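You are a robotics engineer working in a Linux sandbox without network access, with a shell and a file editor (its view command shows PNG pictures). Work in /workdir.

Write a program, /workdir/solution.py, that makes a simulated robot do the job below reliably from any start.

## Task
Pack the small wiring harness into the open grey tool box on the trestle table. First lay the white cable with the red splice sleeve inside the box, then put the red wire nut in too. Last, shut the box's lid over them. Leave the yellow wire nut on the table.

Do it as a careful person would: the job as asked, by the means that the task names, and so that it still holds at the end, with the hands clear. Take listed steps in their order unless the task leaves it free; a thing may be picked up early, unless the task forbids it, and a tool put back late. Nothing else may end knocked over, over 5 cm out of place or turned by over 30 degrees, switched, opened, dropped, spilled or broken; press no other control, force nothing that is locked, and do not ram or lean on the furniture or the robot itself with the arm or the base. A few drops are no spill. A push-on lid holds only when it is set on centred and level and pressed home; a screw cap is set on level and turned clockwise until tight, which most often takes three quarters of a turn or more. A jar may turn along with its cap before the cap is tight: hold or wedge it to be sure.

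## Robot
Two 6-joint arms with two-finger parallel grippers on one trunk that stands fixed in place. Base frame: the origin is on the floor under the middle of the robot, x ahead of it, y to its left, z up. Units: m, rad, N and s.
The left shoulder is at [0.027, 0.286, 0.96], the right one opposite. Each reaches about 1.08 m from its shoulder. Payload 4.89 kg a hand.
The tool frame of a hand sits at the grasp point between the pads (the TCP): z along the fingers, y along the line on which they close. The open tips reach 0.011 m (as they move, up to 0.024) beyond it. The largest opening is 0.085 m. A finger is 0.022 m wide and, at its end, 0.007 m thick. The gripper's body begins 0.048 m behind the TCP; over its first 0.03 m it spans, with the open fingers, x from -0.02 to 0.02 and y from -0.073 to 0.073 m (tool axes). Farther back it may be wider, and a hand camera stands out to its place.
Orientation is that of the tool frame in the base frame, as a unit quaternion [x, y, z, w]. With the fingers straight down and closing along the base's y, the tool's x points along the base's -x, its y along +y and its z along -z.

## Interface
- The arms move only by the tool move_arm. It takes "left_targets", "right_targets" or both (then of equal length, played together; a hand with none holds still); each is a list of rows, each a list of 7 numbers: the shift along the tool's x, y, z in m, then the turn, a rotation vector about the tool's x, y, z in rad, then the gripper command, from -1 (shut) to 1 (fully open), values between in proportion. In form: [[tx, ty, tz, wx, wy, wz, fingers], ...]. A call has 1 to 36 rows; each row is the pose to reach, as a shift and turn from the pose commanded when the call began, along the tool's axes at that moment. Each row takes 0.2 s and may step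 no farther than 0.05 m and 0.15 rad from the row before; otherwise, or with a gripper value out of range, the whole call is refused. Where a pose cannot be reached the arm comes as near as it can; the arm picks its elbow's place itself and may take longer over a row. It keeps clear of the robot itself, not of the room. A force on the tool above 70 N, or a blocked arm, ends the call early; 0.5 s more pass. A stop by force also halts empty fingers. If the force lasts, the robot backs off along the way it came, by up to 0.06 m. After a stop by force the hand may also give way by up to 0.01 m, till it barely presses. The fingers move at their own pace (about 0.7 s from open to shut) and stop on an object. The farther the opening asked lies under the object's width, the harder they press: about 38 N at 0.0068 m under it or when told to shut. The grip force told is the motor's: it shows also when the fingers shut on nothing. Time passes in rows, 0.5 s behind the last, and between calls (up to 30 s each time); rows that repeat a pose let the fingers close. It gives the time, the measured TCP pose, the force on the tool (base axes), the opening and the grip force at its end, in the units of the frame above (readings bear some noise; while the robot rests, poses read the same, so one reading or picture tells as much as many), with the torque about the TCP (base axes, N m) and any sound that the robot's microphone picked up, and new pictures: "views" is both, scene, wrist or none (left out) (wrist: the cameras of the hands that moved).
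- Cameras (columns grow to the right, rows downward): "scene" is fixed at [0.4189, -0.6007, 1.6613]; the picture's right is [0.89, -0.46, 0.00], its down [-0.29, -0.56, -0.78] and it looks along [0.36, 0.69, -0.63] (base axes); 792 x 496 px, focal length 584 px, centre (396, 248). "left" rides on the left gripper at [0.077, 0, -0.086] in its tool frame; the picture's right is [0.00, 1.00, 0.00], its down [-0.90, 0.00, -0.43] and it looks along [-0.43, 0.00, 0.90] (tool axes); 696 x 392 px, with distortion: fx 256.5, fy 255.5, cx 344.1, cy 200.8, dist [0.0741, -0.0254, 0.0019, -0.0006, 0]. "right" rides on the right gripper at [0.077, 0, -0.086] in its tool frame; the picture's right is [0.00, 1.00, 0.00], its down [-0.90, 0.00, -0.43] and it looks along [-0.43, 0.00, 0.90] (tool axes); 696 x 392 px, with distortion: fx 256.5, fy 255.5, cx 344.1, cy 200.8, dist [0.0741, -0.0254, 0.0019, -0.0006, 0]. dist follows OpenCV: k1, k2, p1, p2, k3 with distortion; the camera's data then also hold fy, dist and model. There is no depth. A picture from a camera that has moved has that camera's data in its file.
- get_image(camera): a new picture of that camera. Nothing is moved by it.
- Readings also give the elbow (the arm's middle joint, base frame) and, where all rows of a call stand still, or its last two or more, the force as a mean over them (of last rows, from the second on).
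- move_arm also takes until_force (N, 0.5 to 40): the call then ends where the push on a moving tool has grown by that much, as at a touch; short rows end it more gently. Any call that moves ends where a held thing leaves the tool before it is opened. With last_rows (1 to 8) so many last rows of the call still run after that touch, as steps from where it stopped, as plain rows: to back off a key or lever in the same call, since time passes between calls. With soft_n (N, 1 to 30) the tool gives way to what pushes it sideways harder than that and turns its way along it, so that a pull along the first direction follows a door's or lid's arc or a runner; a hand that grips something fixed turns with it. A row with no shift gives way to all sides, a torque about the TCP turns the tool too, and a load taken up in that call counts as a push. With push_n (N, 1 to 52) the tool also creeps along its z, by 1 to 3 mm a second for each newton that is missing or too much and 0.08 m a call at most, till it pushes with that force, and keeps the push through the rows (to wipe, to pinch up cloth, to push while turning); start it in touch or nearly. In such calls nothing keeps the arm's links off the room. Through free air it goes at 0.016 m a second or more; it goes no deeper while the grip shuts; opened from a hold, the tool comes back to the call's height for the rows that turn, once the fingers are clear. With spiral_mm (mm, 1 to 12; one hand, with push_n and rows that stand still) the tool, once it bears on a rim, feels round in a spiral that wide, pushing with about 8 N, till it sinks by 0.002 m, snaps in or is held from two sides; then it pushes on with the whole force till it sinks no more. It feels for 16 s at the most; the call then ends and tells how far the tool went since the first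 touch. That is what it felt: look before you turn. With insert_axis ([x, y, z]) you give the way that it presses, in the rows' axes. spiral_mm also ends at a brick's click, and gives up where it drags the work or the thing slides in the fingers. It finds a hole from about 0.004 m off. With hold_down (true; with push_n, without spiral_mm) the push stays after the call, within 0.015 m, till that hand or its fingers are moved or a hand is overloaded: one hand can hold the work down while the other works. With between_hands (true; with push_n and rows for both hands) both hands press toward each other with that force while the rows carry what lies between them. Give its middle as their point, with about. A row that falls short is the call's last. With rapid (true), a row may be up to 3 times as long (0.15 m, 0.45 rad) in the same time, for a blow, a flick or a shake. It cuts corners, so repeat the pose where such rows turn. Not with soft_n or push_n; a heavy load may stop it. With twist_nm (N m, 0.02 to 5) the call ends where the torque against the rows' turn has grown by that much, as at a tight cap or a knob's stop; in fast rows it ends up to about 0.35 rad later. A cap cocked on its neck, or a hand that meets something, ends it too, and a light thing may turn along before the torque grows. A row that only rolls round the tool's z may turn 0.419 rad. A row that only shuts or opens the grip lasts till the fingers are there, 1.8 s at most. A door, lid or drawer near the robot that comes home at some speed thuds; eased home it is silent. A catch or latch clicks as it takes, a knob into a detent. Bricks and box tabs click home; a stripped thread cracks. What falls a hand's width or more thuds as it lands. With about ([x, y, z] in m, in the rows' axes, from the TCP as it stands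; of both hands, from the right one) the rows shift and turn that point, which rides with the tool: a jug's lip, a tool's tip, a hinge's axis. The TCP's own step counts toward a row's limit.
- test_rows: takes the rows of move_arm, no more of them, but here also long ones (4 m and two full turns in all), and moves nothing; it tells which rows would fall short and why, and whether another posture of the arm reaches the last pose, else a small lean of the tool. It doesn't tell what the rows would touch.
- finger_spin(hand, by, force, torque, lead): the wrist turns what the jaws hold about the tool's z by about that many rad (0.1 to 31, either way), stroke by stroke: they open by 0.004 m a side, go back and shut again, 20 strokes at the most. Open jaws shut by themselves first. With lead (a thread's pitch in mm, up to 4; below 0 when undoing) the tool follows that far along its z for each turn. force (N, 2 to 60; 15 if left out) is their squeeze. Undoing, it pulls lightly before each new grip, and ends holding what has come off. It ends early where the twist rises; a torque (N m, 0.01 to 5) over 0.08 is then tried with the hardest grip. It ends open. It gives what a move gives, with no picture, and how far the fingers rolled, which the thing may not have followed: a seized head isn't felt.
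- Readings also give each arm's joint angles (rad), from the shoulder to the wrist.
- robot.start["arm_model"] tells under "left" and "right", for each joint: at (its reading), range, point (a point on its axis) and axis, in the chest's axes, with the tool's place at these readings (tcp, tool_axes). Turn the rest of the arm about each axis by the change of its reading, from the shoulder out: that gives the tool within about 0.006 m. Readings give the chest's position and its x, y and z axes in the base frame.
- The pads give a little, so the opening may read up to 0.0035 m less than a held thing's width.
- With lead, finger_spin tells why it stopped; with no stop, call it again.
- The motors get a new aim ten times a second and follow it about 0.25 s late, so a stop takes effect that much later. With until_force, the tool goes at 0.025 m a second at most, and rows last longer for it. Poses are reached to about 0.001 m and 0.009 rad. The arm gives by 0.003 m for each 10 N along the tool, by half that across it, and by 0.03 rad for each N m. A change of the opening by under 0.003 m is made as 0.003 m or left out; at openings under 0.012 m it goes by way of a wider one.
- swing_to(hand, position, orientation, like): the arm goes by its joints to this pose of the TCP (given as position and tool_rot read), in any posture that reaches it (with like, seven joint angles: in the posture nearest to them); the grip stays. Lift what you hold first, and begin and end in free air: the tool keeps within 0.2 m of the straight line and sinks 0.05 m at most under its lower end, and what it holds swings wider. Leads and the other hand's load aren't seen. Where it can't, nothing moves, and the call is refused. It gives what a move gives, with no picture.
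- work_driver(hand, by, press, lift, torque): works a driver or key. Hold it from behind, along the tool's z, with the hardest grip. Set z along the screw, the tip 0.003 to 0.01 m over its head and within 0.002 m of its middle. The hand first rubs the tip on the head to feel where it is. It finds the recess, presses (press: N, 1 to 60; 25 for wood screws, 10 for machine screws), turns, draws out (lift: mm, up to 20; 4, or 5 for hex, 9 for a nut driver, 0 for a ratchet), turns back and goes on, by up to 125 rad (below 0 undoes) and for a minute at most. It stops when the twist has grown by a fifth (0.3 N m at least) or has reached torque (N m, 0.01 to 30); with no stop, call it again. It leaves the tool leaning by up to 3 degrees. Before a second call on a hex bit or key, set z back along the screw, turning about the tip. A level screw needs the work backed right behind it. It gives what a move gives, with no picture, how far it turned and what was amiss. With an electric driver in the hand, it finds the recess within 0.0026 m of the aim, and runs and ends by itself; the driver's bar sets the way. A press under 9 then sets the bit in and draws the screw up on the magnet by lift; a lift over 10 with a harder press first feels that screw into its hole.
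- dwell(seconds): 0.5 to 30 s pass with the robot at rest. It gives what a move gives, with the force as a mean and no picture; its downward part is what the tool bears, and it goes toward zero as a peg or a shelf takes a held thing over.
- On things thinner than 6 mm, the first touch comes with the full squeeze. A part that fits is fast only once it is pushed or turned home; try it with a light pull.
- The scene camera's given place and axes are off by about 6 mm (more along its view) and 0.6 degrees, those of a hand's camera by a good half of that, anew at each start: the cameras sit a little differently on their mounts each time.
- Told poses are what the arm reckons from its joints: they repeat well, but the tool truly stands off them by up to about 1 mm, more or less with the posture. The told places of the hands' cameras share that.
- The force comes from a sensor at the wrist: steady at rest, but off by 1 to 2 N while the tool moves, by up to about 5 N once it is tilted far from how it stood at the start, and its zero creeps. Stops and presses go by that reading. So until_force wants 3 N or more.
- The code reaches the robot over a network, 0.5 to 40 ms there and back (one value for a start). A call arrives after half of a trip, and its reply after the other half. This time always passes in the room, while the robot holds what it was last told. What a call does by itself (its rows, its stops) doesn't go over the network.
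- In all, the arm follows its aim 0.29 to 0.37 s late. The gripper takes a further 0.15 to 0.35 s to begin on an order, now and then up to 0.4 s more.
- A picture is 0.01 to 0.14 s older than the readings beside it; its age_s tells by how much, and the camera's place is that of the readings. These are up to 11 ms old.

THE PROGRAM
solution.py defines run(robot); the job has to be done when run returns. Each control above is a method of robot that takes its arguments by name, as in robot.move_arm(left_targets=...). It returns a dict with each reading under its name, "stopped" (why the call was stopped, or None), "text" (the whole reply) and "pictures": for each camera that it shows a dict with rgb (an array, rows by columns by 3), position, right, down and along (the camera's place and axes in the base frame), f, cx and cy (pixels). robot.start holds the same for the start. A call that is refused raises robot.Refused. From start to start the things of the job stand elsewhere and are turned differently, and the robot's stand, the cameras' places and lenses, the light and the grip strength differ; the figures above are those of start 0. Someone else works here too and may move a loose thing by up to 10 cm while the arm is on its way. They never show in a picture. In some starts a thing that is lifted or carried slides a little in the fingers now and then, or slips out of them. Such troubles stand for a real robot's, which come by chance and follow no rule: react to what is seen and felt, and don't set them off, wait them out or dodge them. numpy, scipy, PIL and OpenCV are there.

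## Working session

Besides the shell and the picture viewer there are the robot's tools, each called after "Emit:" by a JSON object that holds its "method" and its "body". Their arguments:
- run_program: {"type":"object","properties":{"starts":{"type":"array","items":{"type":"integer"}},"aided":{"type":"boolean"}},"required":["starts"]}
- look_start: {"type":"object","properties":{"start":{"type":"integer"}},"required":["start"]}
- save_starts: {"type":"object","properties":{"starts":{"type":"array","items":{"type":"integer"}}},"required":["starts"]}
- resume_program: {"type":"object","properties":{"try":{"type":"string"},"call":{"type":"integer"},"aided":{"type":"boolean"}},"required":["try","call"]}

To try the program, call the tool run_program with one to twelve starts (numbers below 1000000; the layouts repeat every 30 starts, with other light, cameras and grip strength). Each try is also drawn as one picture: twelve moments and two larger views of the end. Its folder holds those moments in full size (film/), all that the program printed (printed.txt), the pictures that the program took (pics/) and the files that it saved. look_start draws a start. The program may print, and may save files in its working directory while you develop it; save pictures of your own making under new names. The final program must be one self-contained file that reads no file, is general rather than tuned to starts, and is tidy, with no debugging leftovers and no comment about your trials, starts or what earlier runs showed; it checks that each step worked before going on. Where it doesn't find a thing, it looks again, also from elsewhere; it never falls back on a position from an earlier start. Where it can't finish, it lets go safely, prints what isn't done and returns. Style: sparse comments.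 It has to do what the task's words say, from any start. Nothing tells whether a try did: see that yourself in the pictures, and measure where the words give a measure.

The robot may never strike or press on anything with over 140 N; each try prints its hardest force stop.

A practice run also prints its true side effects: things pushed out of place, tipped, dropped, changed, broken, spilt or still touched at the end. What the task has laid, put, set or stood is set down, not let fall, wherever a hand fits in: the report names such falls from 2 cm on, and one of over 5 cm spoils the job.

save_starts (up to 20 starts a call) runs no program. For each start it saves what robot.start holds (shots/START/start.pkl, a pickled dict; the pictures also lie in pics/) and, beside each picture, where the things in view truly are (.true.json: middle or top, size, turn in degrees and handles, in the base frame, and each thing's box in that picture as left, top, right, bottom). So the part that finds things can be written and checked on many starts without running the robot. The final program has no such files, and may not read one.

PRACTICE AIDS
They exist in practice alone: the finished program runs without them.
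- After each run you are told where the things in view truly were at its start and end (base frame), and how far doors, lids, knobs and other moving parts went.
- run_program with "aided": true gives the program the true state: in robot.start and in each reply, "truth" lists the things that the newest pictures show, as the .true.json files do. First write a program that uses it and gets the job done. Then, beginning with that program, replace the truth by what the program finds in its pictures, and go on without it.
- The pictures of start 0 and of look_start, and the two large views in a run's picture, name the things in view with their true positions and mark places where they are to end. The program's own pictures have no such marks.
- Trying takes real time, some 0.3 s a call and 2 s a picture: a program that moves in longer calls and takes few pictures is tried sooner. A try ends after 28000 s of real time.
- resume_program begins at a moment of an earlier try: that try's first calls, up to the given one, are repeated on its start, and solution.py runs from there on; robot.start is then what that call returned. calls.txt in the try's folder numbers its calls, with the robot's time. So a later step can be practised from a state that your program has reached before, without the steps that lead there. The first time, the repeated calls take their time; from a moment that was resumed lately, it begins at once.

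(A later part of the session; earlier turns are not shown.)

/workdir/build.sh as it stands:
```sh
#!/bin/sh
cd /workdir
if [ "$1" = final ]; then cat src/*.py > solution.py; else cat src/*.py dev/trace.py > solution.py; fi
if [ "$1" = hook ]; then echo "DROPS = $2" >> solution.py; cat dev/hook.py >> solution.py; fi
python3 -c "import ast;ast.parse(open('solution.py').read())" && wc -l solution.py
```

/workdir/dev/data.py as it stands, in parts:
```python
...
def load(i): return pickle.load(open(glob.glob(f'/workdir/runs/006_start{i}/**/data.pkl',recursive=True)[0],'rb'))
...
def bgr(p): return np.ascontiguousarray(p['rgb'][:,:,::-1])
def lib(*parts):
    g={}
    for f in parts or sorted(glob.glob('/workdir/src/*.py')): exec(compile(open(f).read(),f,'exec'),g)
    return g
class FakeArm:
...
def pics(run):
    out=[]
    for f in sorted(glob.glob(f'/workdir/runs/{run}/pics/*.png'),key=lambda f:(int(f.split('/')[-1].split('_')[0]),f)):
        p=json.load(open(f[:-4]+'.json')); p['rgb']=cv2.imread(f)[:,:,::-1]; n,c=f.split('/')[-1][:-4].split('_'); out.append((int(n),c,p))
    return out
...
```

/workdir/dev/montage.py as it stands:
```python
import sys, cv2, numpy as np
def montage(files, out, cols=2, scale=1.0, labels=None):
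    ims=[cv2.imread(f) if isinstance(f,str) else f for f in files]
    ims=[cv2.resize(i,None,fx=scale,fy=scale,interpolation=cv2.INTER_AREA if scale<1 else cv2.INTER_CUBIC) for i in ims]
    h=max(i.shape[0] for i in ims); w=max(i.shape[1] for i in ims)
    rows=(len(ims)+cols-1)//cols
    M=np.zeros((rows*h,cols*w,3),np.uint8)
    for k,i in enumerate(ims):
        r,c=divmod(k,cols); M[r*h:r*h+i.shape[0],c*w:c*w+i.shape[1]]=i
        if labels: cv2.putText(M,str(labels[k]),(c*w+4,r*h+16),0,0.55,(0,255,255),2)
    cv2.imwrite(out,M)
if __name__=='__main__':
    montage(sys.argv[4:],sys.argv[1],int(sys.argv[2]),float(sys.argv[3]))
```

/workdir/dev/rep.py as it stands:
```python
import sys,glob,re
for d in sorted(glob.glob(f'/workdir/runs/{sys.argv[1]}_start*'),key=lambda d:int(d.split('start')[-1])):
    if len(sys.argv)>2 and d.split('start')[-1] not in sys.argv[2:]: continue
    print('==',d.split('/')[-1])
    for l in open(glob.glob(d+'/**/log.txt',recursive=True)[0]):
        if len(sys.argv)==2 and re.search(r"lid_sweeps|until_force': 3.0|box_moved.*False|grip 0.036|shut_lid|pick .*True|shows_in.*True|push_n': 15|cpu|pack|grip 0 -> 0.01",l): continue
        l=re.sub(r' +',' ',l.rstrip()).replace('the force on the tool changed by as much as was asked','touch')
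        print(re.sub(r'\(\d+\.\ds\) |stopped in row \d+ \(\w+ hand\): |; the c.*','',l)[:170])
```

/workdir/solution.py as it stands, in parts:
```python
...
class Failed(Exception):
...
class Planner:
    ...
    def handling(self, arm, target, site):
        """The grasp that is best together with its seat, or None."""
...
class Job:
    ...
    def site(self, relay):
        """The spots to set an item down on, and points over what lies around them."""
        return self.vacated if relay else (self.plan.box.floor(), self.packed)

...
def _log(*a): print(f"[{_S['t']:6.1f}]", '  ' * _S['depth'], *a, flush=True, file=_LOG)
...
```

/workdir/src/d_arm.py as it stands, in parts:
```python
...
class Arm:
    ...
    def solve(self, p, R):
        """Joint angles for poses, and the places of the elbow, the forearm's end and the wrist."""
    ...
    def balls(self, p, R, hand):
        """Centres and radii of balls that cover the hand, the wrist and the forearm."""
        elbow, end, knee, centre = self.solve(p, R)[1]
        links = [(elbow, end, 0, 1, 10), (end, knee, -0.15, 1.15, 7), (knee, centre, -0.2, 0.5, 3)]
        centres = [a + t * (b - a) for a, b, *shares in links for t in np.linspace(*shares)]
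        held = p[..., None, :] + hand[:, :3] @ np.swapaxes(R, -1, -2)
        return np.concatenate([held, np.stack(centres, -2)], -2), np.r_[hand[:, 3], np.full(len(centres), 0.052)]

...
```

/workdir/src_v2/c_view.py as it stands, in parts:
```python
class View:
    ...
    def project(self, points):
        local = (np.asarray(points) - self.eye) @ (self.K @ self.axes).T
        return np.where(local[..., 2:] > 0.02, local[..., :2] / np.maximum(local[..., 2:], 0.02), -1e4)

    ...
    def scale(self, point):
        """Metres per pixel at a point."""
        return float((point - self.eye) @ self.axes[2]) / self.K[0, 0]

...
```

Emit:
{"method": "run_program", "body": {"starts": [210,182,207,193,194,188], "aided": true}}

```text
start 210: the program ran to its end; ended at 234 s after 81 calls; force stops 0; side effects: none; picture: runs/023_start210/film.png
truly, at the start (base frame, m): sleeved cable splice middle [0.391, 0.118, 0.78], turned 92.0 degrees; tool box middle [0.889, -0.047, 0.836], turned 4.0 degrees; wire nut middle [0.671, 0.273, 0.788], turned 99.0 degrees; tool box lid middle [0.876, 0.127, 0.992], turned to 105.0 degrees (shut 0.0, open 105.0)
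truly, at the end (base frame, m): tool box middle [0.891, -0.045, 0.836], turned 4.0 degrees; tool box lid middle [0.891, -0.046, 0.942], turned to -0.0 degrees (shut 0.0, open 105.0); mesh tape roll middle [0.34, 0.48, 0.851], turned 90.0 degrees
truly, parts that move: tool box lid turns from 0 (shut) to 105 (open) degrees: 105 at the start, -0 to 105 on the way, -0 at the end; screw gun chuck turns from 0 (shut) to 360 (open) degrees: -0 at the start, -0 to -0 on the way, -0 at the end; second cleat screw slides from 0 (shut) to 10 (open) mm: 0 at the start, 0 to 0 on the way, 0 at the end; first cleat screw slides from 0 (shut) to 10 (open) mm: 0 at the start, 0 to 0 on the way, 0 at the end; third cleat screw slides from 0 (shut) to 16 (open) mm: -0 at the start, -0 to -0 on the way, -0 at the end; screw gun direction switch slides from 0 (shut) to 8 (open) mm: 0 at the start, 0 to 0 on the way, 0 at the end; screw gun trigger slides from 0 (shut) to 8 (open) mm: -0 at the start, -0 to -0 on the way, -0 at the end; table charger switch turns from 0 (shut) to 52 (open) degrees: -0 at the start, -0 to -0 on the way, -0 at the end

start 182: the program ran to its end; ended at 215 s after 79 calls; force stops 0; side effects: none; picture: runs/023_start182/film.png
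truly, at the start (base frame, m): sleeved cable splice middle [0.71, 0.304, 0.78], turned -104.0 degrees; tool box middle [0.733, -0.158, 0.836], turned 84.0 degrees; wire nut middle [1.045, 0.362, 0.788], turned 39.0 degrees; tool box lid middle [0.559, -0.139, 0.992], turned to 105.0 degrees (shut 0.0, open 105.0)
truly, at the end (base frame, m): sleeved cable splice middle [0.722, -0.129, 0.784], turned 53.0 degrees; tool box middle [0.734, -0.158, 0.836], turned 84.0 degrees; wire nut middle [0.71, -0.203, 0.792], turned -49.0 degrees; tool box lid middle [0.735, -0.158, 0.942], turned to -0.0 degrees (shut 0.0, open 105.0)
truly, parts that move: tool box lid turns from 0 (shut) to 105 (open) degrees: 105 at the start, -0 to 105 on the way, -0 at the end; screw gun chuck turns from 0 (shut) to 360 (open) degrees: -0 at the start, -0 to -0 on the way, -0 at the end; screw gun direction switch slides from 0 (shut) to 8 (open) mm: 0 at the start, 0 to 0 on the way, 0 at the end; screw gun trigger slides from 0 (shut) to 8 (open) mm: -0 at the start, -0 to -0 on the way, -0 at the end; first cleat screw slides from 0 (shut) to 10 (open) mm: 0 at the start, 0 to 0 on the way, 0 at the end; table charger switch turns from 0 (shut) to 52 (open) degrees: -0 at the start, -0 to -0 on the way, -0 at the end; second cleat screw slides from 0 (shut) to 10 (open) mm: 0 at the start, 0 to 0 on the way, 0 at the end; third cleat screw slides from 0 (shut) to 16 (open) mm: -0 at the start, -0 to -0 on the way, -0 at the end

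start 207: the program ran to its end; ended at 208 s after 78 calls; force stops 0; side effects: none; picture: runs/023_start207/film.png
truly, at the start (base frame, m): sleeved cable splice middle [0.692, 0.15, 0.78], turned -117.0 degrees; tool box middle [0.692, -0.284, 0.836], turned 88.0 degrees; wire nut middle [0.97, 0.379, 0.788], turned 41.0 degrees; tool box lid middle [0.517, -0.278, 0.992], turned to 105.0 degrees (shut 0.0, open 105.0)
truly, at the end (base frame, m): sleeved cable splice middle [0.682, -0.236, 0.784], turned -122.0 degrees; tool box middle [0.692, -0.284, 0.836], turned 88.0 degrees; wire nut middle [0.691, -0.313, 0.792], turned -37.0 degrees; tool box lid middle [0.693, -0.284, 0.942], turned to -0.0 degrees (shut 0.0, open 105.0)
truly, parts that move: tool box lid turns from 0 (shut) to 105 (open) degrees: 105 at the start, -0 to 105 on the way, -0 at the end; screw gun chuck turns from 0 (shut) to 360 (open) degrees: -0 at the start, -0 to -0 on the way, -0 at the end; screw gun direction switch slides from 0 (shut) to 8 (open) mm: 0 at the start, 0 to 0 on the way, 0 at the end; screw gun trigger slides from 0 (shut) to 8 (open) mm: -0 at the start, -0 to -0 on the way, -0 at the end; third cleat screw slides from 0 (shut) to 16 (open) mm: -0 at the start, -0 to -0 on the way, -0 at the end; second cleat screw slides from 0 (shut) to 10 (open) mm: 0 at the start, 0 to 0 on the way, 0 at the end; first cleat screw slides from 0 (shut) to 10 (open) mm: 0 at the start, 0 to 0 on the way, 0 at the end; pack six release button turns from 0 (shut) to 12 (open) degrees: -0 at the start, -0 to -0 on the way, -0 at the end

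start 193: the program ran to its end; ended at 280 s after 118 calls; force stops 0; side effects: none; picture: runs/023_start193/film.png
truly, at the start (base frame, m): sleeved cable splice middle [0.735, 0.283, 0.78], turned -110.0 degrees; tool box middle [0.706, -0.188, 0.836], turned 86.0 degrees; wire nut middle [0.879, 0.079, 0.788], turned 116.0 degrees; tool box lid middle [0.532, -0.176, 0.992], turned to 105.0 degrees (shut 0.0, open 105.0)
truly, at the end (base frame, m): sleeved cable splice middle [0.699, -0.11, 0.784], turned -109.0 degrees; tool box middle [0.706, -0.188, 0.836], turned 86.0 degrees; wire nut middle [0.687, -0.212, 0.792], turned 116.0 degrees; tool box lid middle [0.707, -0.188, 0.942], turned to -0.0 degrees (shut 0.0, open 105.0)
truly, parts that move: tool box lid turns from 0 (shut) to 105 (open) degrees: 105 at the start, -0 to 105 on the way, -0 at the end; screw gun chuck turns from 0 (shut) to 360 (open) degrees: -0 at the start, -0 to -0 on the way, -0 at the end; screw gun direction switch slides from 0 (shut) to 8 (open) mm: 0 at the start, 0 to 0 on the way, 0 at the end; screw gun trigger slides from 0 (shut) to 8 (open) mm: -0 at the start, -0 to -0 on the way, -0 at the end; second cleat screw slides from 0 (shut) to 10 (open) mm: 0 at the start, 0 to 0 on the way, 0 at the end; third cleat screw slides from 0 (shut) to 16 (open) mm: -0 at the start, -0 to -0 on the way, -0 at the end; first cleat screw slides from 0 (shut) to 10 (open) mm: 0 at the start, 0 to 0 on the way, 0 at the end; table charger switch turns from 0 (shut) to 52 (open) degrees: -0 at the start, -0 to -0 on the way, -0 at the end

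start 194: the program ran to its end; ended at 206 s after 78 calls; force stops 0; side effects: none; picture: runs/023_start194/film.png
truly, at the start (base frame, m): sleeved cable splice middle [0.782, 0.384, 0.78], turned 161.0 degrees; tool box middle [0.717, -0.06, 0.836], turned 82.0 degrees; wire nut middle [0.886, 0.254, 0.788], turned 3.0 degrees; tool box lid middle [0.544, -0.035, 0.992], turned to 105.0 degrees (shut 0.0, open 105.0)
truly, at the end (base frame, m): sleeved cable splice middle [0.711, 0.016, 0.784], turned -128.0 degrees; tool box middle [0.717, -0.06, 0.836], turned 82.0 degrees; wire nut middle [0.703, 0.067, 0.792], turned 111.0 degrees; tool box lid middle [0.718, -0.06, 0.942], turned to -0.0 degrees (shut 0.0, open 105.0)
truly, parts that move: tool box lid turns from 0 (shut) to 105 (open) degrees: 105 at the start, -0 to 105 on the way, -0 at the end; screw gun chuck turns from 0 (shut) to 360 (open) degrees: -0 at the start, -0 to -0 on the way, -0 at the end; third cleat screw slides from 0 (shut) to 16 (open) mm: -0 at the start, -0 to -0 on the way, -0 at the end; screw gun direction switch slides from 0 (shut) to 8 (open) mm: 0 at the start, 0 to 0 on the way, 0 at the end; first cleat screw slides from 0 (shut) to 10 (open) mm: 0 at the start, 0 to 0 on the way, 0 at the end; second cleat screw slides from 0 (shut) to 10 (open) mm: 0 at the start, 0 to 0 on the way, 0 at the end; screw gun trigger slides from 0 (shut) to 8 (open) mm: -0 at the start, -0 to -0 on the way, -0 at the end; pack five release button turns from 0 (shut) to 12 (open) degrees: -0 at the start, -0 to -0 on the way, -0 at the end

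start 188: the program ran to its end; ended at 240 s after 98 calls; force stops 0; side effects: none; picture: runs/023_start188/film.png
truly, at the start (base frame, m): sleeved cable splice middle [0.664, 0.354, 0.78], turned -54.0 degrees; tool box middle [0.736, -0.089, 0.836], turned 99.0 degrees; wire nut middle [0.889, 0.26, 0.788], turned -123.0 degrees; tool box lid middle [0.564, -0.117, 0.992], turned to 105.0 degrees (shut 0.0, open 105.0)
truly, at the end (base frame, m): sleeved cable splice middle [0.724, -0.018, 0.784], turned -50.0 degrees; tool box middle [0.737, -0.089, 0.836], turned 99.0 degrees; wire nut middle [0.712, -0.15, 0.792], turned 100.0 degrees; tool box lid middle [0.738, -0.089, 0.942], turned to -0.0 degrees (shut 0.0, open 105.0)
truly, parts that move: tool box lid turns from 0 (shut) to 105 (open) degrees: 105 at the start, -0 to 105 on the way, -0 at the end; screw gun chuck turns from 0 (shut) to 360 (open) degrees: -0 at the start, -0 to -0 on the way, -0 at the end; screw gun direction switch slides from 0 (shut) to 8 (open) mm: 0 at the start, 0 to 0 on the way, 0 at the end; screw gun trigger slides from 0 (shut) to 8 (open) mm: -0 at the start, -0 to -0 on the way, -0 at the end; third cleat screw slides from 0 (shut) to 16 (open) mm: -0 at the start, -0 to -0 on the way, -0 at the end; second cleat screw slides from 0 (shut) to 10 (open) mm: 0 at the start, 0 to 0 on the way, 0 at the end; first cleat screw slides from 0 (shut) to 10 (open) mm: 0 at the start, 0 to 0 on the way, 0 at the end; pack five release button turns from 0 (shut) to 12 (open) degrees: -0 at the start, -0 to -0 on the way, -0 at the end
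```

```bash
cd /workdir && python3 dev/brief.py 023; python3 dev/rep.py 023 210 | cut -c1-200 | grep -E "box|handling"; python3 dev/rep.py 023 194 | cut -c1-200 | grep -E "pack|set_down"; awk 'length>125' src/*.py | wc -l
```

```text
023_start182 box[1, 2] L C l25 r- g12 set | L N l31 r- g16 set | click shut 
023_start188 box[0, -2] L C l7 TOUCH4@63 L L C l6 g12 set | L N l20 g15 set | click shut 
023_start193 box[4, 3] L C l16 GONE@64 L L C l16 g12 SLIP@107z0.98 thud nogo L C l16 g12 set | L N l24 g16 set | click shut 
023_start194 box[-1, -1] L C l15 g12 set | L N l26 r- g16 set | click shut 
023_start207 box[5, -1] L C l17 g12 set | L N l34 r- g16 set | click shut 
023_start210 box[3, 1] L C l- r5 g12 set | L N l- r18 g15 set | click shut 
[ 19.6] find_box [ 0.8915 -0.0458] 5.1 err [2.5263 1.2461] 1.1
[ 49.8] handling left none
[ 49.8] handling right [0.3917 0.1148 0.8015] z [-0. 0.17 -0.98] y [-1. -0.03 0. ] cost 5.5
[ 82.5] box_moved False [ 0.8915 -0.0458] 5.1 err [2.5263 1.2461] 1.1
[ 122.0] handling left none
[ 122.0] handling right [0.6657 0.264 0.8023] z [ 0.2 0.28 -0.94] y [-0.82 0.58 0. ] cost 18.1
[ 166.4] box_moved False [ 0.8915 -0.0458] 5.1 err [ 0.5263 -0.7539] 1.1
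[ 194.7] box_moved False [ 0.8915 -0.0458] 5.1 err [ 0.5263 -0.7539] 1.1
[ 92.7] set_down True local [0.0764 0.0107 0.0351] z [-0.23 -0.04 -0.97] y [-0.77 0.61 0.16] cost 12.7
[ 92.7] pack the cable [0.0707 0.0162 0.026 ]
[ 157.0] set_down True local [0.1205 0.0238 0.0351] z [-0.21 0.1 -0.97] y [-0.92 -0.36 0.16] cost 22.7
[ 157.0] pack the red wire nut [0.1236 0.0279 0.026 ]
8
```

```bash
cd /workdir/dev && python3 - <<'E'
from data import *
g=lib(); np.set_printoptions(precision=3,suppress=True,linewidth=220)
class Rb: start=pickle.load(open('/workdir/shots/0/start.pkl','rb'))
arm=g['Arm'](Rb,'right'); hb=g['hand_balls'](0.036)
P=pics('022_start180'); d={n:p for n,c,p in P}
out=[]
for im,n in ((cv2.imread('/workdir/runs/022_start180/film/08_154s.png'),75),(bgr(d[84]),83)):
    f=FakeArm(d[n]); v=g['View'](d[84]); print(im.shape)
    im=cv2.resize(cv2.convertScaleAbs(im,alpha=1.6),(792*3,496*3),interpolation=cv2.INTER_CUBIC)
    c,r=arm.balls(f.p,f.R,hb); px=v.project(c)
    for i in range(len(hb)-4,len(c)):
        cv2.circle(im,tuple(int(x) for x in (px[i]+0.5)*3),int(3*r[i]/v.scale(c[i])),(0,255,0),1)
    m=(px[-8]*3).astype(int); out.append(im[max(m[1]-300,0):max(m[1]-300,0)+600,m[0]-350:m[0]+350])
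    print(arm.solve(f.p,f.R)[0])
cv2.imwrite('/workdir/view/a.png',np.hstack(out))
print(arm.upper,arm.fore,arm.offset,arm.link,arm.length)
E
```

```text
(400, 640, 3)
[ 0.676  0.978  0.985  2.307  1.491 -0.221]
(496, 792, 3)
[ 0.266  0.965  0.691  2.009  1.542 -0.069]
0.42499513839252867 0.3919466329323032 0.13398275 0.0999543 0.24200132000000021
```

View /workdir/view/a.png

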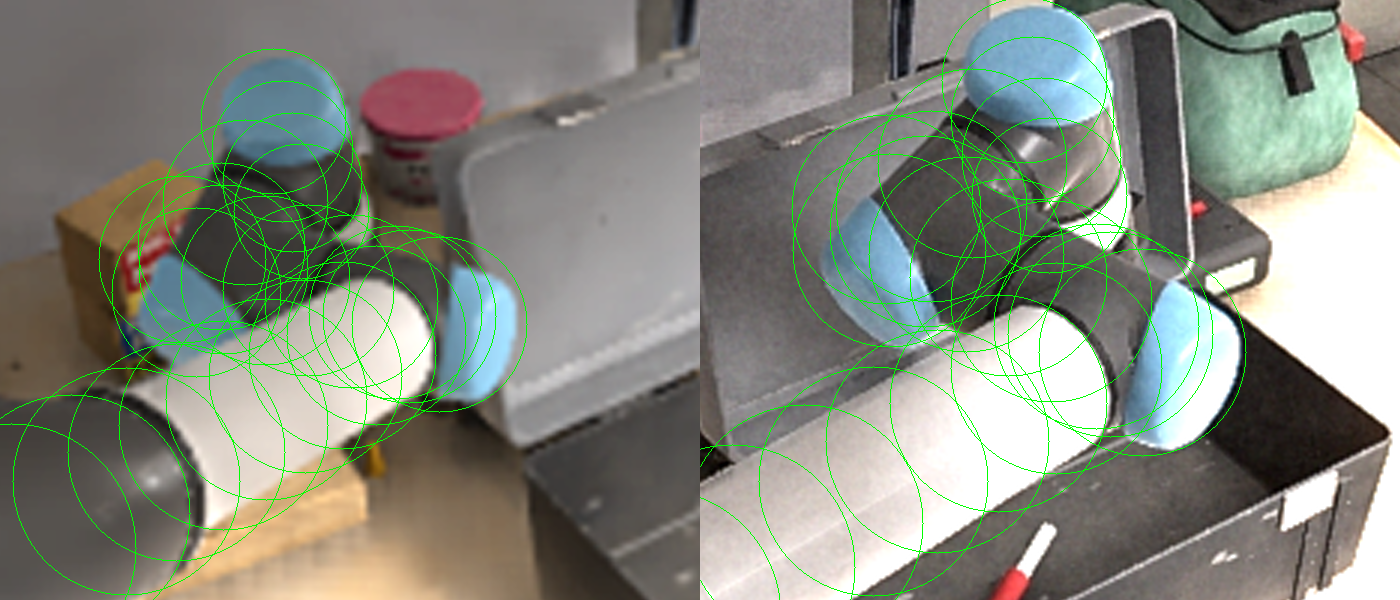

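```bash
cd /workdir && sed -i 's/(end, knee, -0.15, 1.15, 7)/(end, knee, -0.25, 1.15, 7)/' src/d_arm.py && ./build.sh; cd dev; (python3 t_all.py 0 2 8 9 13 14 > /tmp/h1.txt 2>&1 &  python3 t_all.py 17 19 25 27 21 20 > /tmp/h2.txt 2>&1; wait); cat /tmp/h1.txt /tmp/h2.txt | sed 's/||.*||/||/'
```

```text
1316 solution.py
 0 || lid 229/66 slee vp3231 r3 wire vp1233 r14
 2 || lid 579/2078 slee vp1687 l25 wire vp258 l22
 8 || lid 1008/1953 slee vp1569 l8 wire vp1001 l9
 9 || lid 964/2066 slee vp1909 l12 wire vp1337 l10
13 || lid 724/2082 slee vp1757 l16 wire vp909 l18
14 || lid 1338/1816 slee vp1020 l14 wire vp901 l13
17 || lid 390/2058 slee vp2352 l14 wire vp603 l15
19 || lid 1301/2042 slee vp1766 l13 wire vp1351 l11
25 || lid 995/1774 slee vp1002 l14 wire vp253 l19
27 || lid 276/2069 slee vp2327 l17 wire vp505 l21
21 || lid 452/76 slee vp2945 r2 wire vp2241 r2
20 || lid 2/309 slee vp3350 l3 wire vp2429 l3
```

Emit:
{"method": "run_program", "body": {"starts": [240,181,183,184,185,186], "aided": true}}

```text
start 240: the program ran to its end; ended at 284 s after 104 calls; force stops 0; side effects: none; picture: runs/024_start240/film.png
truly, at the start (base frame, m): sleeved cable splice middle [0.391, 0.118, 0.78], turned 92.0 degrees; tool box middle [0.889, -0.047, 0.836], turned 4.0 degrees; wire nut middle [0.671, 0.273, 0.788], turned 99.0 degrees; tool box lid middle [0.876, 0.127, 0.992], turned to 105.0 degrees (shut 0.0, open 105.0)
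truly, at the end (base frame, m): tool box middle [0.889, -0.047, 0.836], turned 4.0 degrees; tool box lid middle [0.889, -0.048, 0.942], turned to -0.0 degrees (shut 0.0, open 105.0); mesh tape roll middle [0.34, 0.48, 0.851], turned 90.0 degrees
truly, parts that move: tool box lid turns from 0 (shut) to 105 (open) degrees: 105 at the start, -0 to 105 on the way, -0 at the end; screw gun chuck turns from 0 (shut) to 360 (open) degrees: -0 at the start, -0 to -0 on the way, -0 at the end; second cleat screw slides from 0 (shut) to 10 (open) mm: 0 at the start, 0 to 0 on the way, 0 at the end; first cleat screw slides from 0 (shut) to 10 (open) mm: 0 at the start, 0 to 0 on the way, 0 at the end; third cleat screw slides from 0 (shut) to 16 (open) mm: -0 at the start, -0 to -0 on the way, -0 at the end; screw gun direction switch slides from 0 (shut) to 8 (open) mm: 0 at the start, 0 to 0 on the way, 0 at the end; table charger switch turns from 0 (shut) to 52 (open) degrees: -0 at the start, -0 to -0 on the way, -0 at the end; screw gun trigger slides from 0 (shut) to 8 (open) mm: -0 at the start, -0 to -0 on the way, -0 at the end

start 181: the program ran to its end; ended at 216 s after 79 calls; force stops 0; side effects: none; picture: runs/024_start181/film.png
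truly, at the start (base frame, m): sleeved cable splice middle [0.665, 0.39, 0.78], turned 48.0 degrees; tool box middle [0.69, -0.1, 0.836], turned -90.0 degrees; wire nut middle [0.982, 0.312, 0.788], turned -93.0 degrees; tool box lid middle [0.865, -0.1, 0.992], turned to 105.0 degrees (shut 0.0, open 105.0)
truly, at the end (base frame, m): sleeved cable splice middle [0.703, -0.023, 0.784], turned 60.0 degrees; tool box middle [0.69, -0.1, 0.836], turned -90.0 degrees; wire nut middle [0.704, -0.148, 0.792], turned -148.0 degrees; tool box lid middle [0.689, -0.1, 0.942], turned to -0.0 degrees (shut 0.0, open 105.0)
truly, parts that move: tool box lid turns from 0 (shut) to 105 (open) degrees: 105 at the start, -0 to 105 on the way, -0 at the end; screw gun chuck turns from 0 (shut) to 360 (open) degrees: -0 at the start, -0 to -0 on the way, -0 at the end; third cleat screw slides from 0 (shut) to 16 (open) mm: -0 at the start, -0 to -0 on the way, -0 at the end; screw gun direction switch slides from 0 (shut) to 8 (open) mm: 0 at the start, 0 to 0 on the way, 0 at the end; second cleat screw slides from 0 (shut) to 10 (open) mm: 0 at the start, 0 to 0 on the way, 0 at the end; screw gun trigger slides from 0 (shut) to 8 (open) mm: -0 at the start, -0 to -0 on the way, -0 at the end; first cleat screw slides from 0 (shut) to 10 (open) mm: 0 at the start, 0 to 0 on the way, 0 at the end; table charger switch turns from 0 (shut) to 52 (open) degrees: -0 at the start, -0 to -0 on the way, -0 at the end

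start 183: the program ran to its end; ended at 243 s after 100 calls; force stops 0; side effects: none; picture: runs/024_start183/film.png
truly, at the start (base frame, m): sleeved cable splice middle [0.758, 0.26, 0.78], turned 152.0 degrees; tool box middle [0.74, -0.2, 0.836], turned -90.0 degrees; wire nut middle [0.884, 0.238, 0.788], turned -138.0 degrees; tool box lid middle [0.915, -0.2, 0.992], turned to 105.0 degrees (shut 0.0, open 105.0)
truly, at the end (base frame, m): sleeved cable splice middle [0.74, -0.126, 0.785], turned -90.0 degrees; tool box middle [0.74, -0.2, 0.836], turned -90.0 degrees; wire nut middle [0.769, -0.225, 0.792], turned 165.0 degrees; tool box lid middle [0.739, -0.2, 0.942], turned to -0.0 degrees (shut 0.0, open 105.0)
truly, parts that move: tool box lid turns from 0 (shut) to 105 (open) degrees: 105 at the start, -0 to 105 on the way, -0 at the end; screw gun chuck turns from 0 (shut) to 360 (open) degrees: -0 at the start, -0 to -0 on the way, -0 at the end; screw gun direction switch slides from 0 (shut) to 8 (open) mm: 0 at the start, 0 to 0 on the way, 0 at the end; screw gun trigger slides from 0 (shut) to 8 (open) mm: -0 at the start, -0 to -0 on the way, -0 at the end; third cleat screw slides from 0 (shut) to 16 (open) mm: -0 at the start, -0 to -0 on the way, -0 at the end; second cleat screw slides from 0 (shut) to 10 (open) mm: 0 at the start, 0 to 0 on the way, 0 at the end; first cleat screw slides from 0 (shut) to 10 (open) mm: 0 at the start, 0 to 0 on the way, 0 at the end; pack six release button turns from 0 (shut) to 12 (open) degrees: -0 at the start, -0 to -0 on the way, -0 at the end

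start 184: the program ran to its end; ended at 222 s after 82 calls; force stops 0; side effects: none; picture: runs/024_start184/film.png
truly, at the start (base frame, m): sleeved cable splice middle [0.792, 0.269, 0.78], turned 124.0 degrees; tool box middle [0.74, -0.1, 0.836], turned -90.0 degrees; wire nut middle [0.88, 0.221, 0.788], turned 137.0 degrees; tool box lid middle [0.915, -0.1, 0.992], turned to 105.0 degrees (shut 0.0, open 105.0)
truly, at the end (base frame, m): sleeved cable splice middle [0.739, -0.049, 0.784], turned 105.0 degrees; tool box middle [0.74, -0.1, 0.836], turned -90.0 degrees; wire nut middle [0.759, -0.207, 0.792], turned 118.0 degrees; tool box lid middle [0.739, -0.1, 0.942], turned to -0.0 degrees (shut 0.0, open 105.0)
truly, parts that move: tool box lid turns from 0 (shut) to 105 (open) degrees: 105 at the start, -0 to 105 on the way, -0 at the end; screw gun chuck turns from 0 (shut) to 360 (open) degrees: -0 at the start, -0 to -0 on the way, -0 at the end; screw gun direction switch slides from 0 (shut) to 8 (open) mm: 0 at the start, 0 to 0 on the way, 0 at the end; screw gun trigger slides from 0 (shut) to 8 (open) mm: -0 at the start, -0 to -0 on the way, -0 at the end; pack five release button turns from 0 (shut) to 12 (open) degrees: -0 at the start, -0 to -0 on the way, -0 at the end; third cleat screw slides from 0 (shut) to 16 (open) mm: -0 at the start, -0 to -0 on the way, -0 at the end; second cleat screw slides from 0 (shut) to 10 (open) mm: 0 at the start, 0 to 0 on the way, 0 at the end; first cleat screw slides from 0 (shut) to 10 (open) mm: 0 at the start, 0 to 0 on the way, 0 at the end

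start 185: the program ran to its end; ended at 333 s after 141 calls; force stops 0; side effects: none; picture: runs/024_start185/film.png
truly, at the start (base frame, m): sleeved cable splice middle [0.703, 0.284, 0.78], turned 98.0 degrees; tool box middle [0.701, -0.197, 0.836], turned -86.0 degrees; wire nut middle [0.832, 0.144, 0.788], turned -82.0 degrees; tool box lid middle [0.875, -0.186, 0.992], turned to 105.0 degrees (shut 0.0, open 105.0)
truly, at the end (base frame, m): sleeved cable splice middle [0.699, -0.147, 0.784], turned 64.0 degrees; tool box middle [0.7, -0.197, 0.836], turned -86.0 degrees; wire nut middle [0.712, -0.246, 0.786], turned 27.0 degrees; tool box lid middle [0.699, -0.197, 0.942], turned to -0.0 degrees (shut 0.0, open 105.0)
truly, parts that move: tool box lid turns from 0 (shut) to 105 (open) degrees: 105 at the start, -0 to 105 on the way, -0 at the end; screw gun chuck turns from 0 (shut) to 360 (open) degrees: -0 at the start, -0 to -0 on the way, -0 at the end; screw gun direction switch slides from 0 (shut) to 8 (open) mm: 0 at the start, 0 to 0 on the way, 0 at the end; screw gun trigger slides from 0 (shut) to 8 (open) mm: -0 at the start, -0 to -0 on the way, -0 at the end; third cleat screw slides from 0 (shut) to 16 (open) mm: -0 at the start, -0 to -0 on the way, -0 at the end; pack five release button turns from 0 (shut) to 12 (open) degrees: -0 at the start, -0 to -0 on the way, -0 at the end; first cleat screw slides from 0 (shut) to 10 (open) mm: 0 at the start, 0 to 0 on the way, 0 at the end; second cleat screw slides from 0 (shut) to 10 (open) mm: 0 at the start, 0 to 0 on the way, 0 at the end

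start 186: the program ran to its end; ended at 250 s after 99 calls; force stops 0; side effects: none; picture: runs/024_start186/film.png
truly, at the start (base frame, m): sleeved cable splice middle [0.742, 0.322, 0.78], turned 12.0 degrees; tool box middle [0.69, -0.15, 0.836], turned -90.0 degrees; wire nut middle [0.996, 0.285, 0.788], turned -8.0 degrees; tool box lid middle [0.865, -0.15, 0.992], turned to 105.0 degrees (shut 0.0, open 105.0)
truly, at the end (base frame, m): sleeved cable splice middle [0.69, -0.095, 0.784], turned -61.0 degrees; tool box middle [0.69, -0.15, 0.836], turned -90.0 degrees; wire nut middle [0.69, -0.221, 0.792], turned -53.0 degrees; tool box lid middle [0.689, -0.15, 0.942], turned to -0.0 degrees (shut 0.0, open 105.0)
truly, parts that move: tool box lid turns from 0 (shut) to 105 (open) degrees: 105 at the start, -0 to 105 on the way, -0 at the end; screw gun chuck turns from 0 (shut) to 360 (open) degrees: -0 at the start, -0 to -0 on the way, -0 at the end; screw gun direction switch slides from 0 (shut) to 8 (open) mm: 0 at the start, 0 to 0 on the way, 0 at the end; screw gun trigger slides from 0 (shut) to 8 (open) mm: -0 at the start, -0 to -0 on the way, -0 at the end; third cleat screw slides from 0 (shut) to 16 (open) mm: -0 at the start, -0 to -0 on the way, -0 at the end; second cleat screw slides from 0 (shut) to 10 (open) mm: 0 at the start, 0 to 0 on the way, 0 at the end; first cleat screw slides from 0 (shut) to 10 (open) mm: 0 at the start, 0 to 0 on the way, 0 at the end; pack five release button turns from 0 (shut) to 12 (open) degrees: -0 at the start, -0 to -0 on the way, -0 at the end
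```

```bash
cd /workdir && python3 dev/brief.py 024; python3 dev/rep.py 024 183 240 | cut -c1-200 | grep -vE "shows_in|lid"
```

```text
024_start181 box[-1, 3] L C l6 g12 set | L N l8 g24 set | click shut 
024_start183 box[0, -2] L C l3 g12 SLIP@67z0.97 thud L C l5 g10 set | L N l10 g16 set | click shut 
024_start184 box[-1, 2] L C l1 g12 set | L N l6 g16 set | press+ click shut 
024_start185 box[2, 0] L C l2 g12 set | L N l6 GONE@134 L L N l5 g16 SLIP@176z0.89 L N l7 g19 SLIP@215z0.89 L L N l6 g19 set | click shut 
024_start186 box[1, 4] L C l2 GONE@65 L L C l2 g12 set | L N l6 g16 set | click shut 
024_start240 box[-1, 1] L C l- r2 GONE@72 L L C l- r2 g12 set | L N l- r18 g14 set | click shut 
== 024_start183
[ 19.5] find_box [ 0.7397 -0.2021] 270.2 err [-0.2799 -2.1107] 0.2
[ 37.8] look_at [0.7573 0.258 0.782 ] 0 left 1962
[ 49.3] measure the cable [0.7578 0.2596 0.7828] r 1.00 yaw 151 ground 0.775 miss 0.6 pts 111 ERR [-0.2 -0.4 2.8]
[ 49.3] handling left [0.7578 0.2596 0.8 ] z [ 0. 0. -1.] y [0.48 0.88 0. ] cost 3.0
[ 65.1] grip 0 -> 0.012 [0.7577 0.2594 0.8002]
[ 67.9] . left {} [0.7578 0.26 0.9747] F [ 0. -0.1 -0.7] gap 0.0 the held thing left the tool
[ 67.9] !! heard: thud
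[ 68.7] pick False left gap 0.0
[ 70.8] look_at [0.7578 0.2596 0.7828] 0 left 1935
[ 82.3] measure the cable [0.7648 0.2642 0.7828] r 1.00 yaw 151 ground 0.775 miss 0.7 pts 984 ERR [-1.2 -0.8 1.8]
[ 82.3] handling left [0.7822 0.2544 0.8 ] z [ 0. 0. -1.] y [0.49 0.87 0. ] cost 5.2
[ 100.8] grip 0 -> 0.01 [0.7815 0.2545 0.8 ]
[ 103.8] pick True left gap 0.01
[ 108.8] box_moved False [ 0.7397 -0.2021] 270.2 err [-0.2799 -2.1107] 0.2
[ 119.8] . left {'until_force': 4.0} [ 0.7396 -0.1071 0.8051] F [-0.2 0.2 0.9] gap 0.01 touch
[ 121.8] grip 0.036 -> 0.036 [ 0.7396 -0.1071 0.8051]
[ 124.8] set_down True local [-0.095 0. 0.03 ] z [ 0. 0. -1.] y [-1. -0. 0.] cost 3.0
[ 124.8] pack the cable [-0.072 0.0017 0.026 ]
[ 128.6] look_at [0.8868 0.2341 0.782 ] 0 left 1213
[ 144.3] measure the red wire nut [0.8835 0.238 0.7824] r 1.00 yaw -135 ground 0.775 miss 0.4 pts 2286 ERR [-0.5 0. -5.6]
[ 144.3] handling left [0.8765 0.238 0.8015] z [ 0.17 -0. -0.98] y [0. 1. 0.] cost 10.5
[ 163.3] grip 0 -> 0.0156 [0.8759 0.2382 0.8019]
[ 166.3] pick True left gap 0.0156
[ 171.1] box_moved False [ 0.7397 -0.2021] 270.2 err [-0.2799 -2.1107] 0.2
[ 181.6] . left {'until_force': 4.0} [ 0.7651 -0.2217 0.8094] F [0. 0.6 1.7] gap 0.0144 touch
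[ 183.8] grip 0.036 -> 0.0364 [ 0.7642 -0.2209 0.8095]
[ 186.8] set_down True local [0.0201 0.0251 0.0315] z [ 0.12 -0.12 -0.98] y [0.7 0.71 0. ] cost 6.1
[ 186.8] pack the red wire nut [0.0216 0.027 0.026 ]
[ 201.9] box_moved False [ 0.7397 -0.2021] 270.2 err [-0.2799 -2.1107] 0.2
[ 227.8] . right {'until_force': 3.0} [ 0.6788 -0.1532 0.9839] F [0.6 0. 1.1] gap 0.0 touch; the []
[ 230.0] . right {'push_n': 15.0} [ 0.6775 -0.1532 0.9776] F [-6. -1.6 15.9] gap 0.0 None []
[ 230.0] !! heard: click
[ 233.7] . right {'until_force': 3.0} [ 0.6784 -0.153 0.9777] F [-0.3 -0.4 0.8] gap 0.0 touch; the []
[ 242.7] cpu 23.4
== 024_start240
[ 18.9] find_box [ 0.8877 -0.0459] 4.3 err [-1.2858 1.0672] 0.3
[ 38.2] look_at [0.3918 0.1311 0.782 ] 0 left 3211
[ 49.3] measure the cable [0.3906 0.1187 0.7821] r 1.00 yaw 92 ground 0.775 miss 0.3 pts 2616 ERR [-0.4 0.7 2.1]
[ 49.3] handling left none
[ 49.3] handling right [0.3906 0.1187 0.8 ] z [ 0. 0. -1.] y [-1. -0.04 0. ] cost 2.6
[ 75.3] pick False right gap 0.0365
[ 84.6] look_at [0.3906 0.1187 0.7821] 0 left 3224
[ 87.0] look_at [0.3881 0.0492 0.782 ] 0 left 3250
[ 98.0] measure the cable [0.3883 0.0501 0.7822] r 1.00 yaw 92 ground 0.775 miss 0.5 pts 1017 ERR [-0.7 1.1 2.2]
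[ 98.0] handling left none
[ 98.0] handling right [0.3883 0.0501 0.8 ] z [ 0. 0. -1.] y [-1. -0.03 0. ] cost 2.5
[ 125.4] grip 0 -> 0.012 [0.3882 0.0498 0.7998]
[ 128.5] pick True right gap 0.012
[ 133.4] box_moved False [ 0.8877 -0.0459] 4.3 err [-1.2858 1.0672] 0.3
[ 147.1] grip 0.036 -> 0.0359 [ 0.8382 -0.0497 0.8035]
[ 150.1] set_down True local [-0.05 -0. 0.03] z [ 0. 0. -1.] y [-0.56 0.83 0. ] cost 2.2
[ 150.1] pack the cable [-0.0528 0.0022 0.026 ]
[ 159.0] look_at [0.6692 0.2773 0.782 ] 0 left 1239
[ 172.7] measure the red wire nut [0.6707 0.2729 0.7816] r 1.00 yaw 103 ground 0.775 miss 0.2 pts 6633 ERR [-0.3 -0.1 -6.4]
[ 172.7] handling left none
[ 172.7] handling right [0.6662 0.2707 0.8061] z [ 0.26 0.27 -0.93] y [-0.92 0.34 -0.16] cost 18.7
[ 205.7] grip 0 -> 0.0144 [0.6659 0.2706 0.8059]
[ 208.9] pick True right gap 0.0144
[ 215.4] box_moved False [ 0.8877 -0.0459] 4.3 err [-1.2858 1.0672] 0.3
[ 228.8] grip 0.036 -> 0.0365 [ 0.9599 -0.041 0.8089]
[ 231.8] set_down True local [ 0.0714 -0.0003 0.0357] z [ 0.35 0. -0.94] y [-0.01 1. -0. ] cost 2.7
[ 231.8] pack the red wire nut [0.0745 0.0026 0.026 ]
[ 244.1] box_moved False [ 0.8877 -0.0459] 4.3 err [-1.2858 1.0672] 0.3
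[ 264.5] !! heard: click
[ 270.9] . left {'until_force': 3.0} [ 0.7872 -0.1104 0.9796] F [0.3 0.1 1.2] gap 0.0 touch; the []
[ 273.2] . left {'push_n': 15.0} [ 0.7874 -0.1107 0.9792] F [-5.9 5.2 14.7] gap 0.0 None []
[ 276.8] . left {'until_force': 3.0} [ 0.7892 -0.1122 0.9797] F [0.2 0. 1.2] gap 0.0 touch; the []
[ 284.1] cpu 35.6
```

```bash
cd /workdir && cat > dev/hook2.py <<'E'

# ---- dev hook: force rare paths ----
_n = {'latch': 0}
_choose = Job.choose_hold
def _choose2(job, target):
    if target.item is Nut and job.plan.box.origin[0] > 0.8 and not _n.get('relay'):
        _n['relay'] = 1; _log('HOOK relay')
        return job.plan.handling(job.arms[0], target, job.site(True)), True
    return _choose(job, target)
Job.choose_hold = _choose2
_latch = Job.latch
def _latch2(job, arm):
    _n['latch'] += 1
    if _n['latch'] == 1: _log('HOOK nolatch'); return False
    return _latch(job, arm)
Job.latch = _latch2
_sd = Job.set_down
def _sd2(job, arm, item, seat):
    if item is Nut and job.plan.box.origin[1] < -0.3: _log('HOOK giveup'); raise Failed('hook')
    return _sd(job, arm, item, seat)
Job.set_down = _sd2
E
./build.sh; cat dev/hook2.py >> solution.py
```

```text
1316 solution.py
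```

Emit:
{"method": "run_program", "body": {"starts": [210,201,204,189,192], "aided": true}}

```text
start 210: the program ran to its end; ended at 389 s after 179 calls; force stops 0; side effects: none; picture: runs/025_start210/film.png
truly, at the start (base frame, m): sleeved cable splice middle [0.391, 0.118, 0.78], turned 92.0 degrees; tool box middle [0.889, -0.047, 0.836], turned 4.0 degrees; wire nut middle [0.671, 0.273, 0.788], turned 99.0 degrees; tool box lid middle [0.876, 0.127, 0.992], turned to 105.0 degrees (shut 0.0, open 105.0)
truly, at the end (base frame, m): sleeved cable splice middle [0.843, -0.052, 0.784], turned 35.0 degrees; tool box middle [0.889, -0.047, 0.837], turned 4.0 degrees; wire nut middle [0.392, 0.118, 0.788], turned -87.0 degrees; tool box lid middle [0.876, 0.127, 0.992], turned to 105.0 degrees (shut 0.0, open 105.0); mesh tape roll middle [0.34, 0.48, 0.851], turned 90.0 degrees
truly, parts that move: tool box lid turns from 0 (shut) to 105 (open) degrees: 105 at the start, 105 to 105 on the way, 105 at the end; screw gun chuck turns from 0 (shut) to 360 (open) degrees: -0 at the start, -0 to -0 on the way, -0 at the end; second cleat screw slides from 0 (shut) to 10 (open) mm: 0 at the start, 0 to 0 on the way, 0 at the end; first cleat screw slides from 0 (shut) to 10 (open) mm: 0 at the start, 0 to 0 on the way, 0 at the end; third cleat screw slides from 0 (shut) to 16 (open) mm: -0 at the start, -0 to -0 on the way, -0 at the end; screw gun trigger slides from 0 (shut) to 8 (open) mm: -0 at the start, -0 to -0 on the way, -0 at the end; table charger switch turns from 0 (shut) to 52 (open) degrees: -0 at the start, -0 to -0 on the way, -0 at the end; pack five release button turns from 0 (shut) to 12 (open) degrees: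 -0 at the start, -0 to -0 on the way, -0 at the end
Not done: put the red wire nut in, shut the lid (the red wire nut was not found)

start 201: the program ran to its end; ended at 351 s after 175 calls; force stops 0; side effects: none; picture: runs/025_start201/film.png
truly, at the start (base frame, m): sleeved cable splice middle [0.452, -0.062, 0.78], turned -50.0 degrees; tool box middle [0.861, -0.032, 0.836], turned 5.0 degrees; wire nut middle [0.501, 0.143, 0.788], turned 64.0 degrees; tool box lid middle [0.845, 0.142, 0.992], turned to 105.0 degrees (shut 0.0, open 105.0)
truly, at the end (base frame, m): sleeved cable splice middle [0.813, -0.037, 0.784], turned -24.0 degrees; tool box middle [0.861, -0.032, 0.837], turned 5.0 degrees; wire nut middle [0.452, -0.061, 0.788], turned 52.0 degrees; tool box lid middle [0.845, 0.142, 0.992], turned to 105.0 degrees (shut 0.0, open 105.0); mesh tape roll middle [0.34, 0.48, 0.851], turned 90.0 degrees
truly, parts that move: tool box lid turns from 0 (shut) to 105 (open) degrees: 105 at the start, 105 to 105 on the way, 105 at the end; screw gun chuck turns from 0 (shut) to 360 (open) degrees: -0 at the start, -0 to -0 on the way, -0 at the end; second cleat screw slides from 0 (shut) to 10 (open) mm: 0 at the start, 0 to 0 on the way, 0 at the end; first cleat screw slides from 0 (shut) to 10 (open) mm: 0 at the start, 0 to 0 on the way, 0 at the end; third cleat screw slides from 0 (shut) to 16 (open) mm: -0 at the start, -0 to -0 on the way, -0 at the end; screw gun direction switch slides from 0 (shut) to 8 (open) mm: 0 at the start, 0 to 0 on the way, 0 at the end; screw gun trigger slides from 0 (shut) to 8 (open) mm: -0 at the start, -0 to -0 on the way, -0 at the end; table charger switch turns from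 0 (shut) to 52 (open) degrees: -0 at the start, -0 to -0 on the way, -0 at the end
Not done: put the red wire nut in, shut the lid (the red wire nut was not found)

start 204: the program ran to its end; ended at 214 s after 86 calls; force stops 0; side effects: none; picture: runs/025_start204/film.png
truly, at the start (base frame, m): sleeved cable splice middle [0.711, 0.023, 0.78], turned -48.0 degrees; tool box middle [0.667, -0.342, 0.836], turned -96.0 degrees; wire nut middle [0.967, 0.183, 0.788], turned -76.0 degrees; tool box lid middle [0.841, -0.36, 0.992], turned to 105.0 degrees (shut 0.0, open 105.0)
truly, at the end (base frame, m): sleeved cable splice middle [0.689, -0.29, 0.784], turned -66.0 degrees; tool box middle [0.667, -0.342, 0.837], turned -96.0 degrees; wire nut middle [0.984, 0.103, 0.788], turned -6.0 degrees; tool box lid middle [0.841, -0.36, 0.992], turned to 105.0 degrees (shut 0.0, open 105.0)
truly, parts that move: tool box lid turns from 0 (shut) to 105 (open) degrees: 105 at the start, 105 to 105 on the way, 105 at the end; screw gun chuck turns from 0 (shut) to 360 (open) degrees: -0 at the start, -0 to -0 on the way, -0 at the end; screw gun direction switch slides from 0 (shut) to 8 (open) mm: 0 at the start, 0 to 0 on the way, 0 at the end; screw gun trigger slides from 0 (shut) to 8 (open) mm: -0 at the start, -0 to -0 on the way, -0 at the end; pack five release button turns from 0 (shut) to 12 (open) degrees: -0 at the start, -0 to -0 on the way, -0 at the end; third cleat screw slides from 0 (shut) to 16 (open) mm: -0 at the start, -0 to -0 on the way, -0 at the end; second cleat screw slides from 0 (shut) to 10 (open) mm: 0 at the start, 0 to 0 on the way, 0 at the end; first cleat screw slides from 0 (shut) to 10 (open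) mm: 0 at the start, 0 to 0 on the way, 0 at the end
Not done: put the red wire nut in, shut the lid (hook)

start 189: the program ran to its end; ended at 232 s after 85 calls; force stops 0; side effects: none; picture: runs/025_start189/film.png
truly, at the start (base frame, m): sleeved cable splice middle [0.724, 0.197, 0.78], turned -93.0 degrees; tool box middle [0.708, -0.14, 0.836], turned 91.0 degrees; wire nut middle [0.835, 0.197, 0.788], turned 173.0 degrees; tool box lid middle [0.533, -0.145, 0.992], turned to 105.0 degrees (shut 0.0, open 105.0)
truly, at the end (base frame, m): sleeved cable splice middle [0.689, -0.096, 0.784], turned -89.0 degrees; tool box middle [0.708, -0.14, 0.837], turned 92.0 degrees; wire nut middle [0.672, -0.226, 0.792], turned 107.0 degrees; tool box lid middle [0.709, -0.14, 0.942], turned to -0.0 degrees (shut 0.0, open 105.0)
truly, parts that move: tool box lid turns from 0 (shut) to 105 (open) degrees: 105 at the start, -0 to 105 on the way, -0 at the end; screw gun chuck turns from 0 (shut) to 360 (open) degrees: -0 at the start, -0 to -0 on the way, -0 at the end; screw gun direction switch slides from 0 (shut) to 8 (open) mm: 0 at the start, 0 to 0 on the way, 0 at the end; screw gun trigger slides from 0 (shut) to 8 (open) mm: -0 at the start, -0 to -0 on the way, -0 at the end; pack five release button turns from 0 (shut) to 12 (open) degrees: -0 at the start, -0 to -0 on the way, -0 at the end; third cleat screw slides from 0 (shut) to 16 (open) mm: -0 at the start, -0 to -0 on the way, -0 at the end; second cleat screw slides from 0 (shut) to 10 (open) mm: 0 at the start, 0 to 0 on the way, 0 at the end; first cleat screw slides from 0 (shut) to 10 (open) mm: 0 at the start, 0 to 0 on the way, 0 at the end

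start 192: the program ran to its end; ended at 264 s after 89 calls; force stops 0; side effects: none; picture: runs/025_start192/film.png
truly, at the start (base frame, m): sleeved cable splice middle [0.748, 0.293, 0.78], turned -68.0 degrees; tool box middle [0.69, -0.15, 0.836], turned -90.0 degrees; wire nut middle [0.968, 0.183, 0.788], turned 112.0 degrees; tool box lid middle [0.865, -0.15, 0.992], turned to 105.0 degrees (shut 0.0, open 105.0)
truly, at the end (base frame, m): sleeved cable splice middle [0.689, -0.099, 0.784], turned -105.0 degrees; tool box middle [0.69, -0.15, 0.836], turned -90.0 degrees; wire nut middle [0.719, -0.198, 0.792], turned 102.0 degrees; tool box lid middle [0.689, -0.15, 0.942], turned to -0.0 degrees (shut 0.0, open 105.0)
truly, parts that move: tool box lid turns from 0 (shut) to 105 (open) degrees: 105 at the start, -0 to 105 on the way, -0 at the end; screw gun chuck turns from 0 (shut) to 360 (open) degrees: -0 at the start, -0 to -0 on the way, -0 at the end; screw gun direction switch slides from 0 (shut) to 8 (open) mm: 0 at the start, 0 to 0 on the way, 0 at the end; screw gun trigger slides from 0 (shut) to 8 (open) mm: -0 at the start, -0 to -0 on the way, -0 at the end; second cleat screw slides from 0 (shut) to 10 (open) mm: 0 at the start, 0 to 0 on the way, 0 at the end; third cleat screw slides from 0 (shut) to 16 (open) mm: -0 at the start, -0 to -0 on the way, -0 at the end; first cleat screw slides from 0 (shut) to 10 (open) mm: 0 at the start, 0 to 0 on the way, 0 at the end; pack five release button turns from 0 (shut) to 12 (open) degrees: -0 at the start, -0 to -0 on the way, -0 at the end
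```

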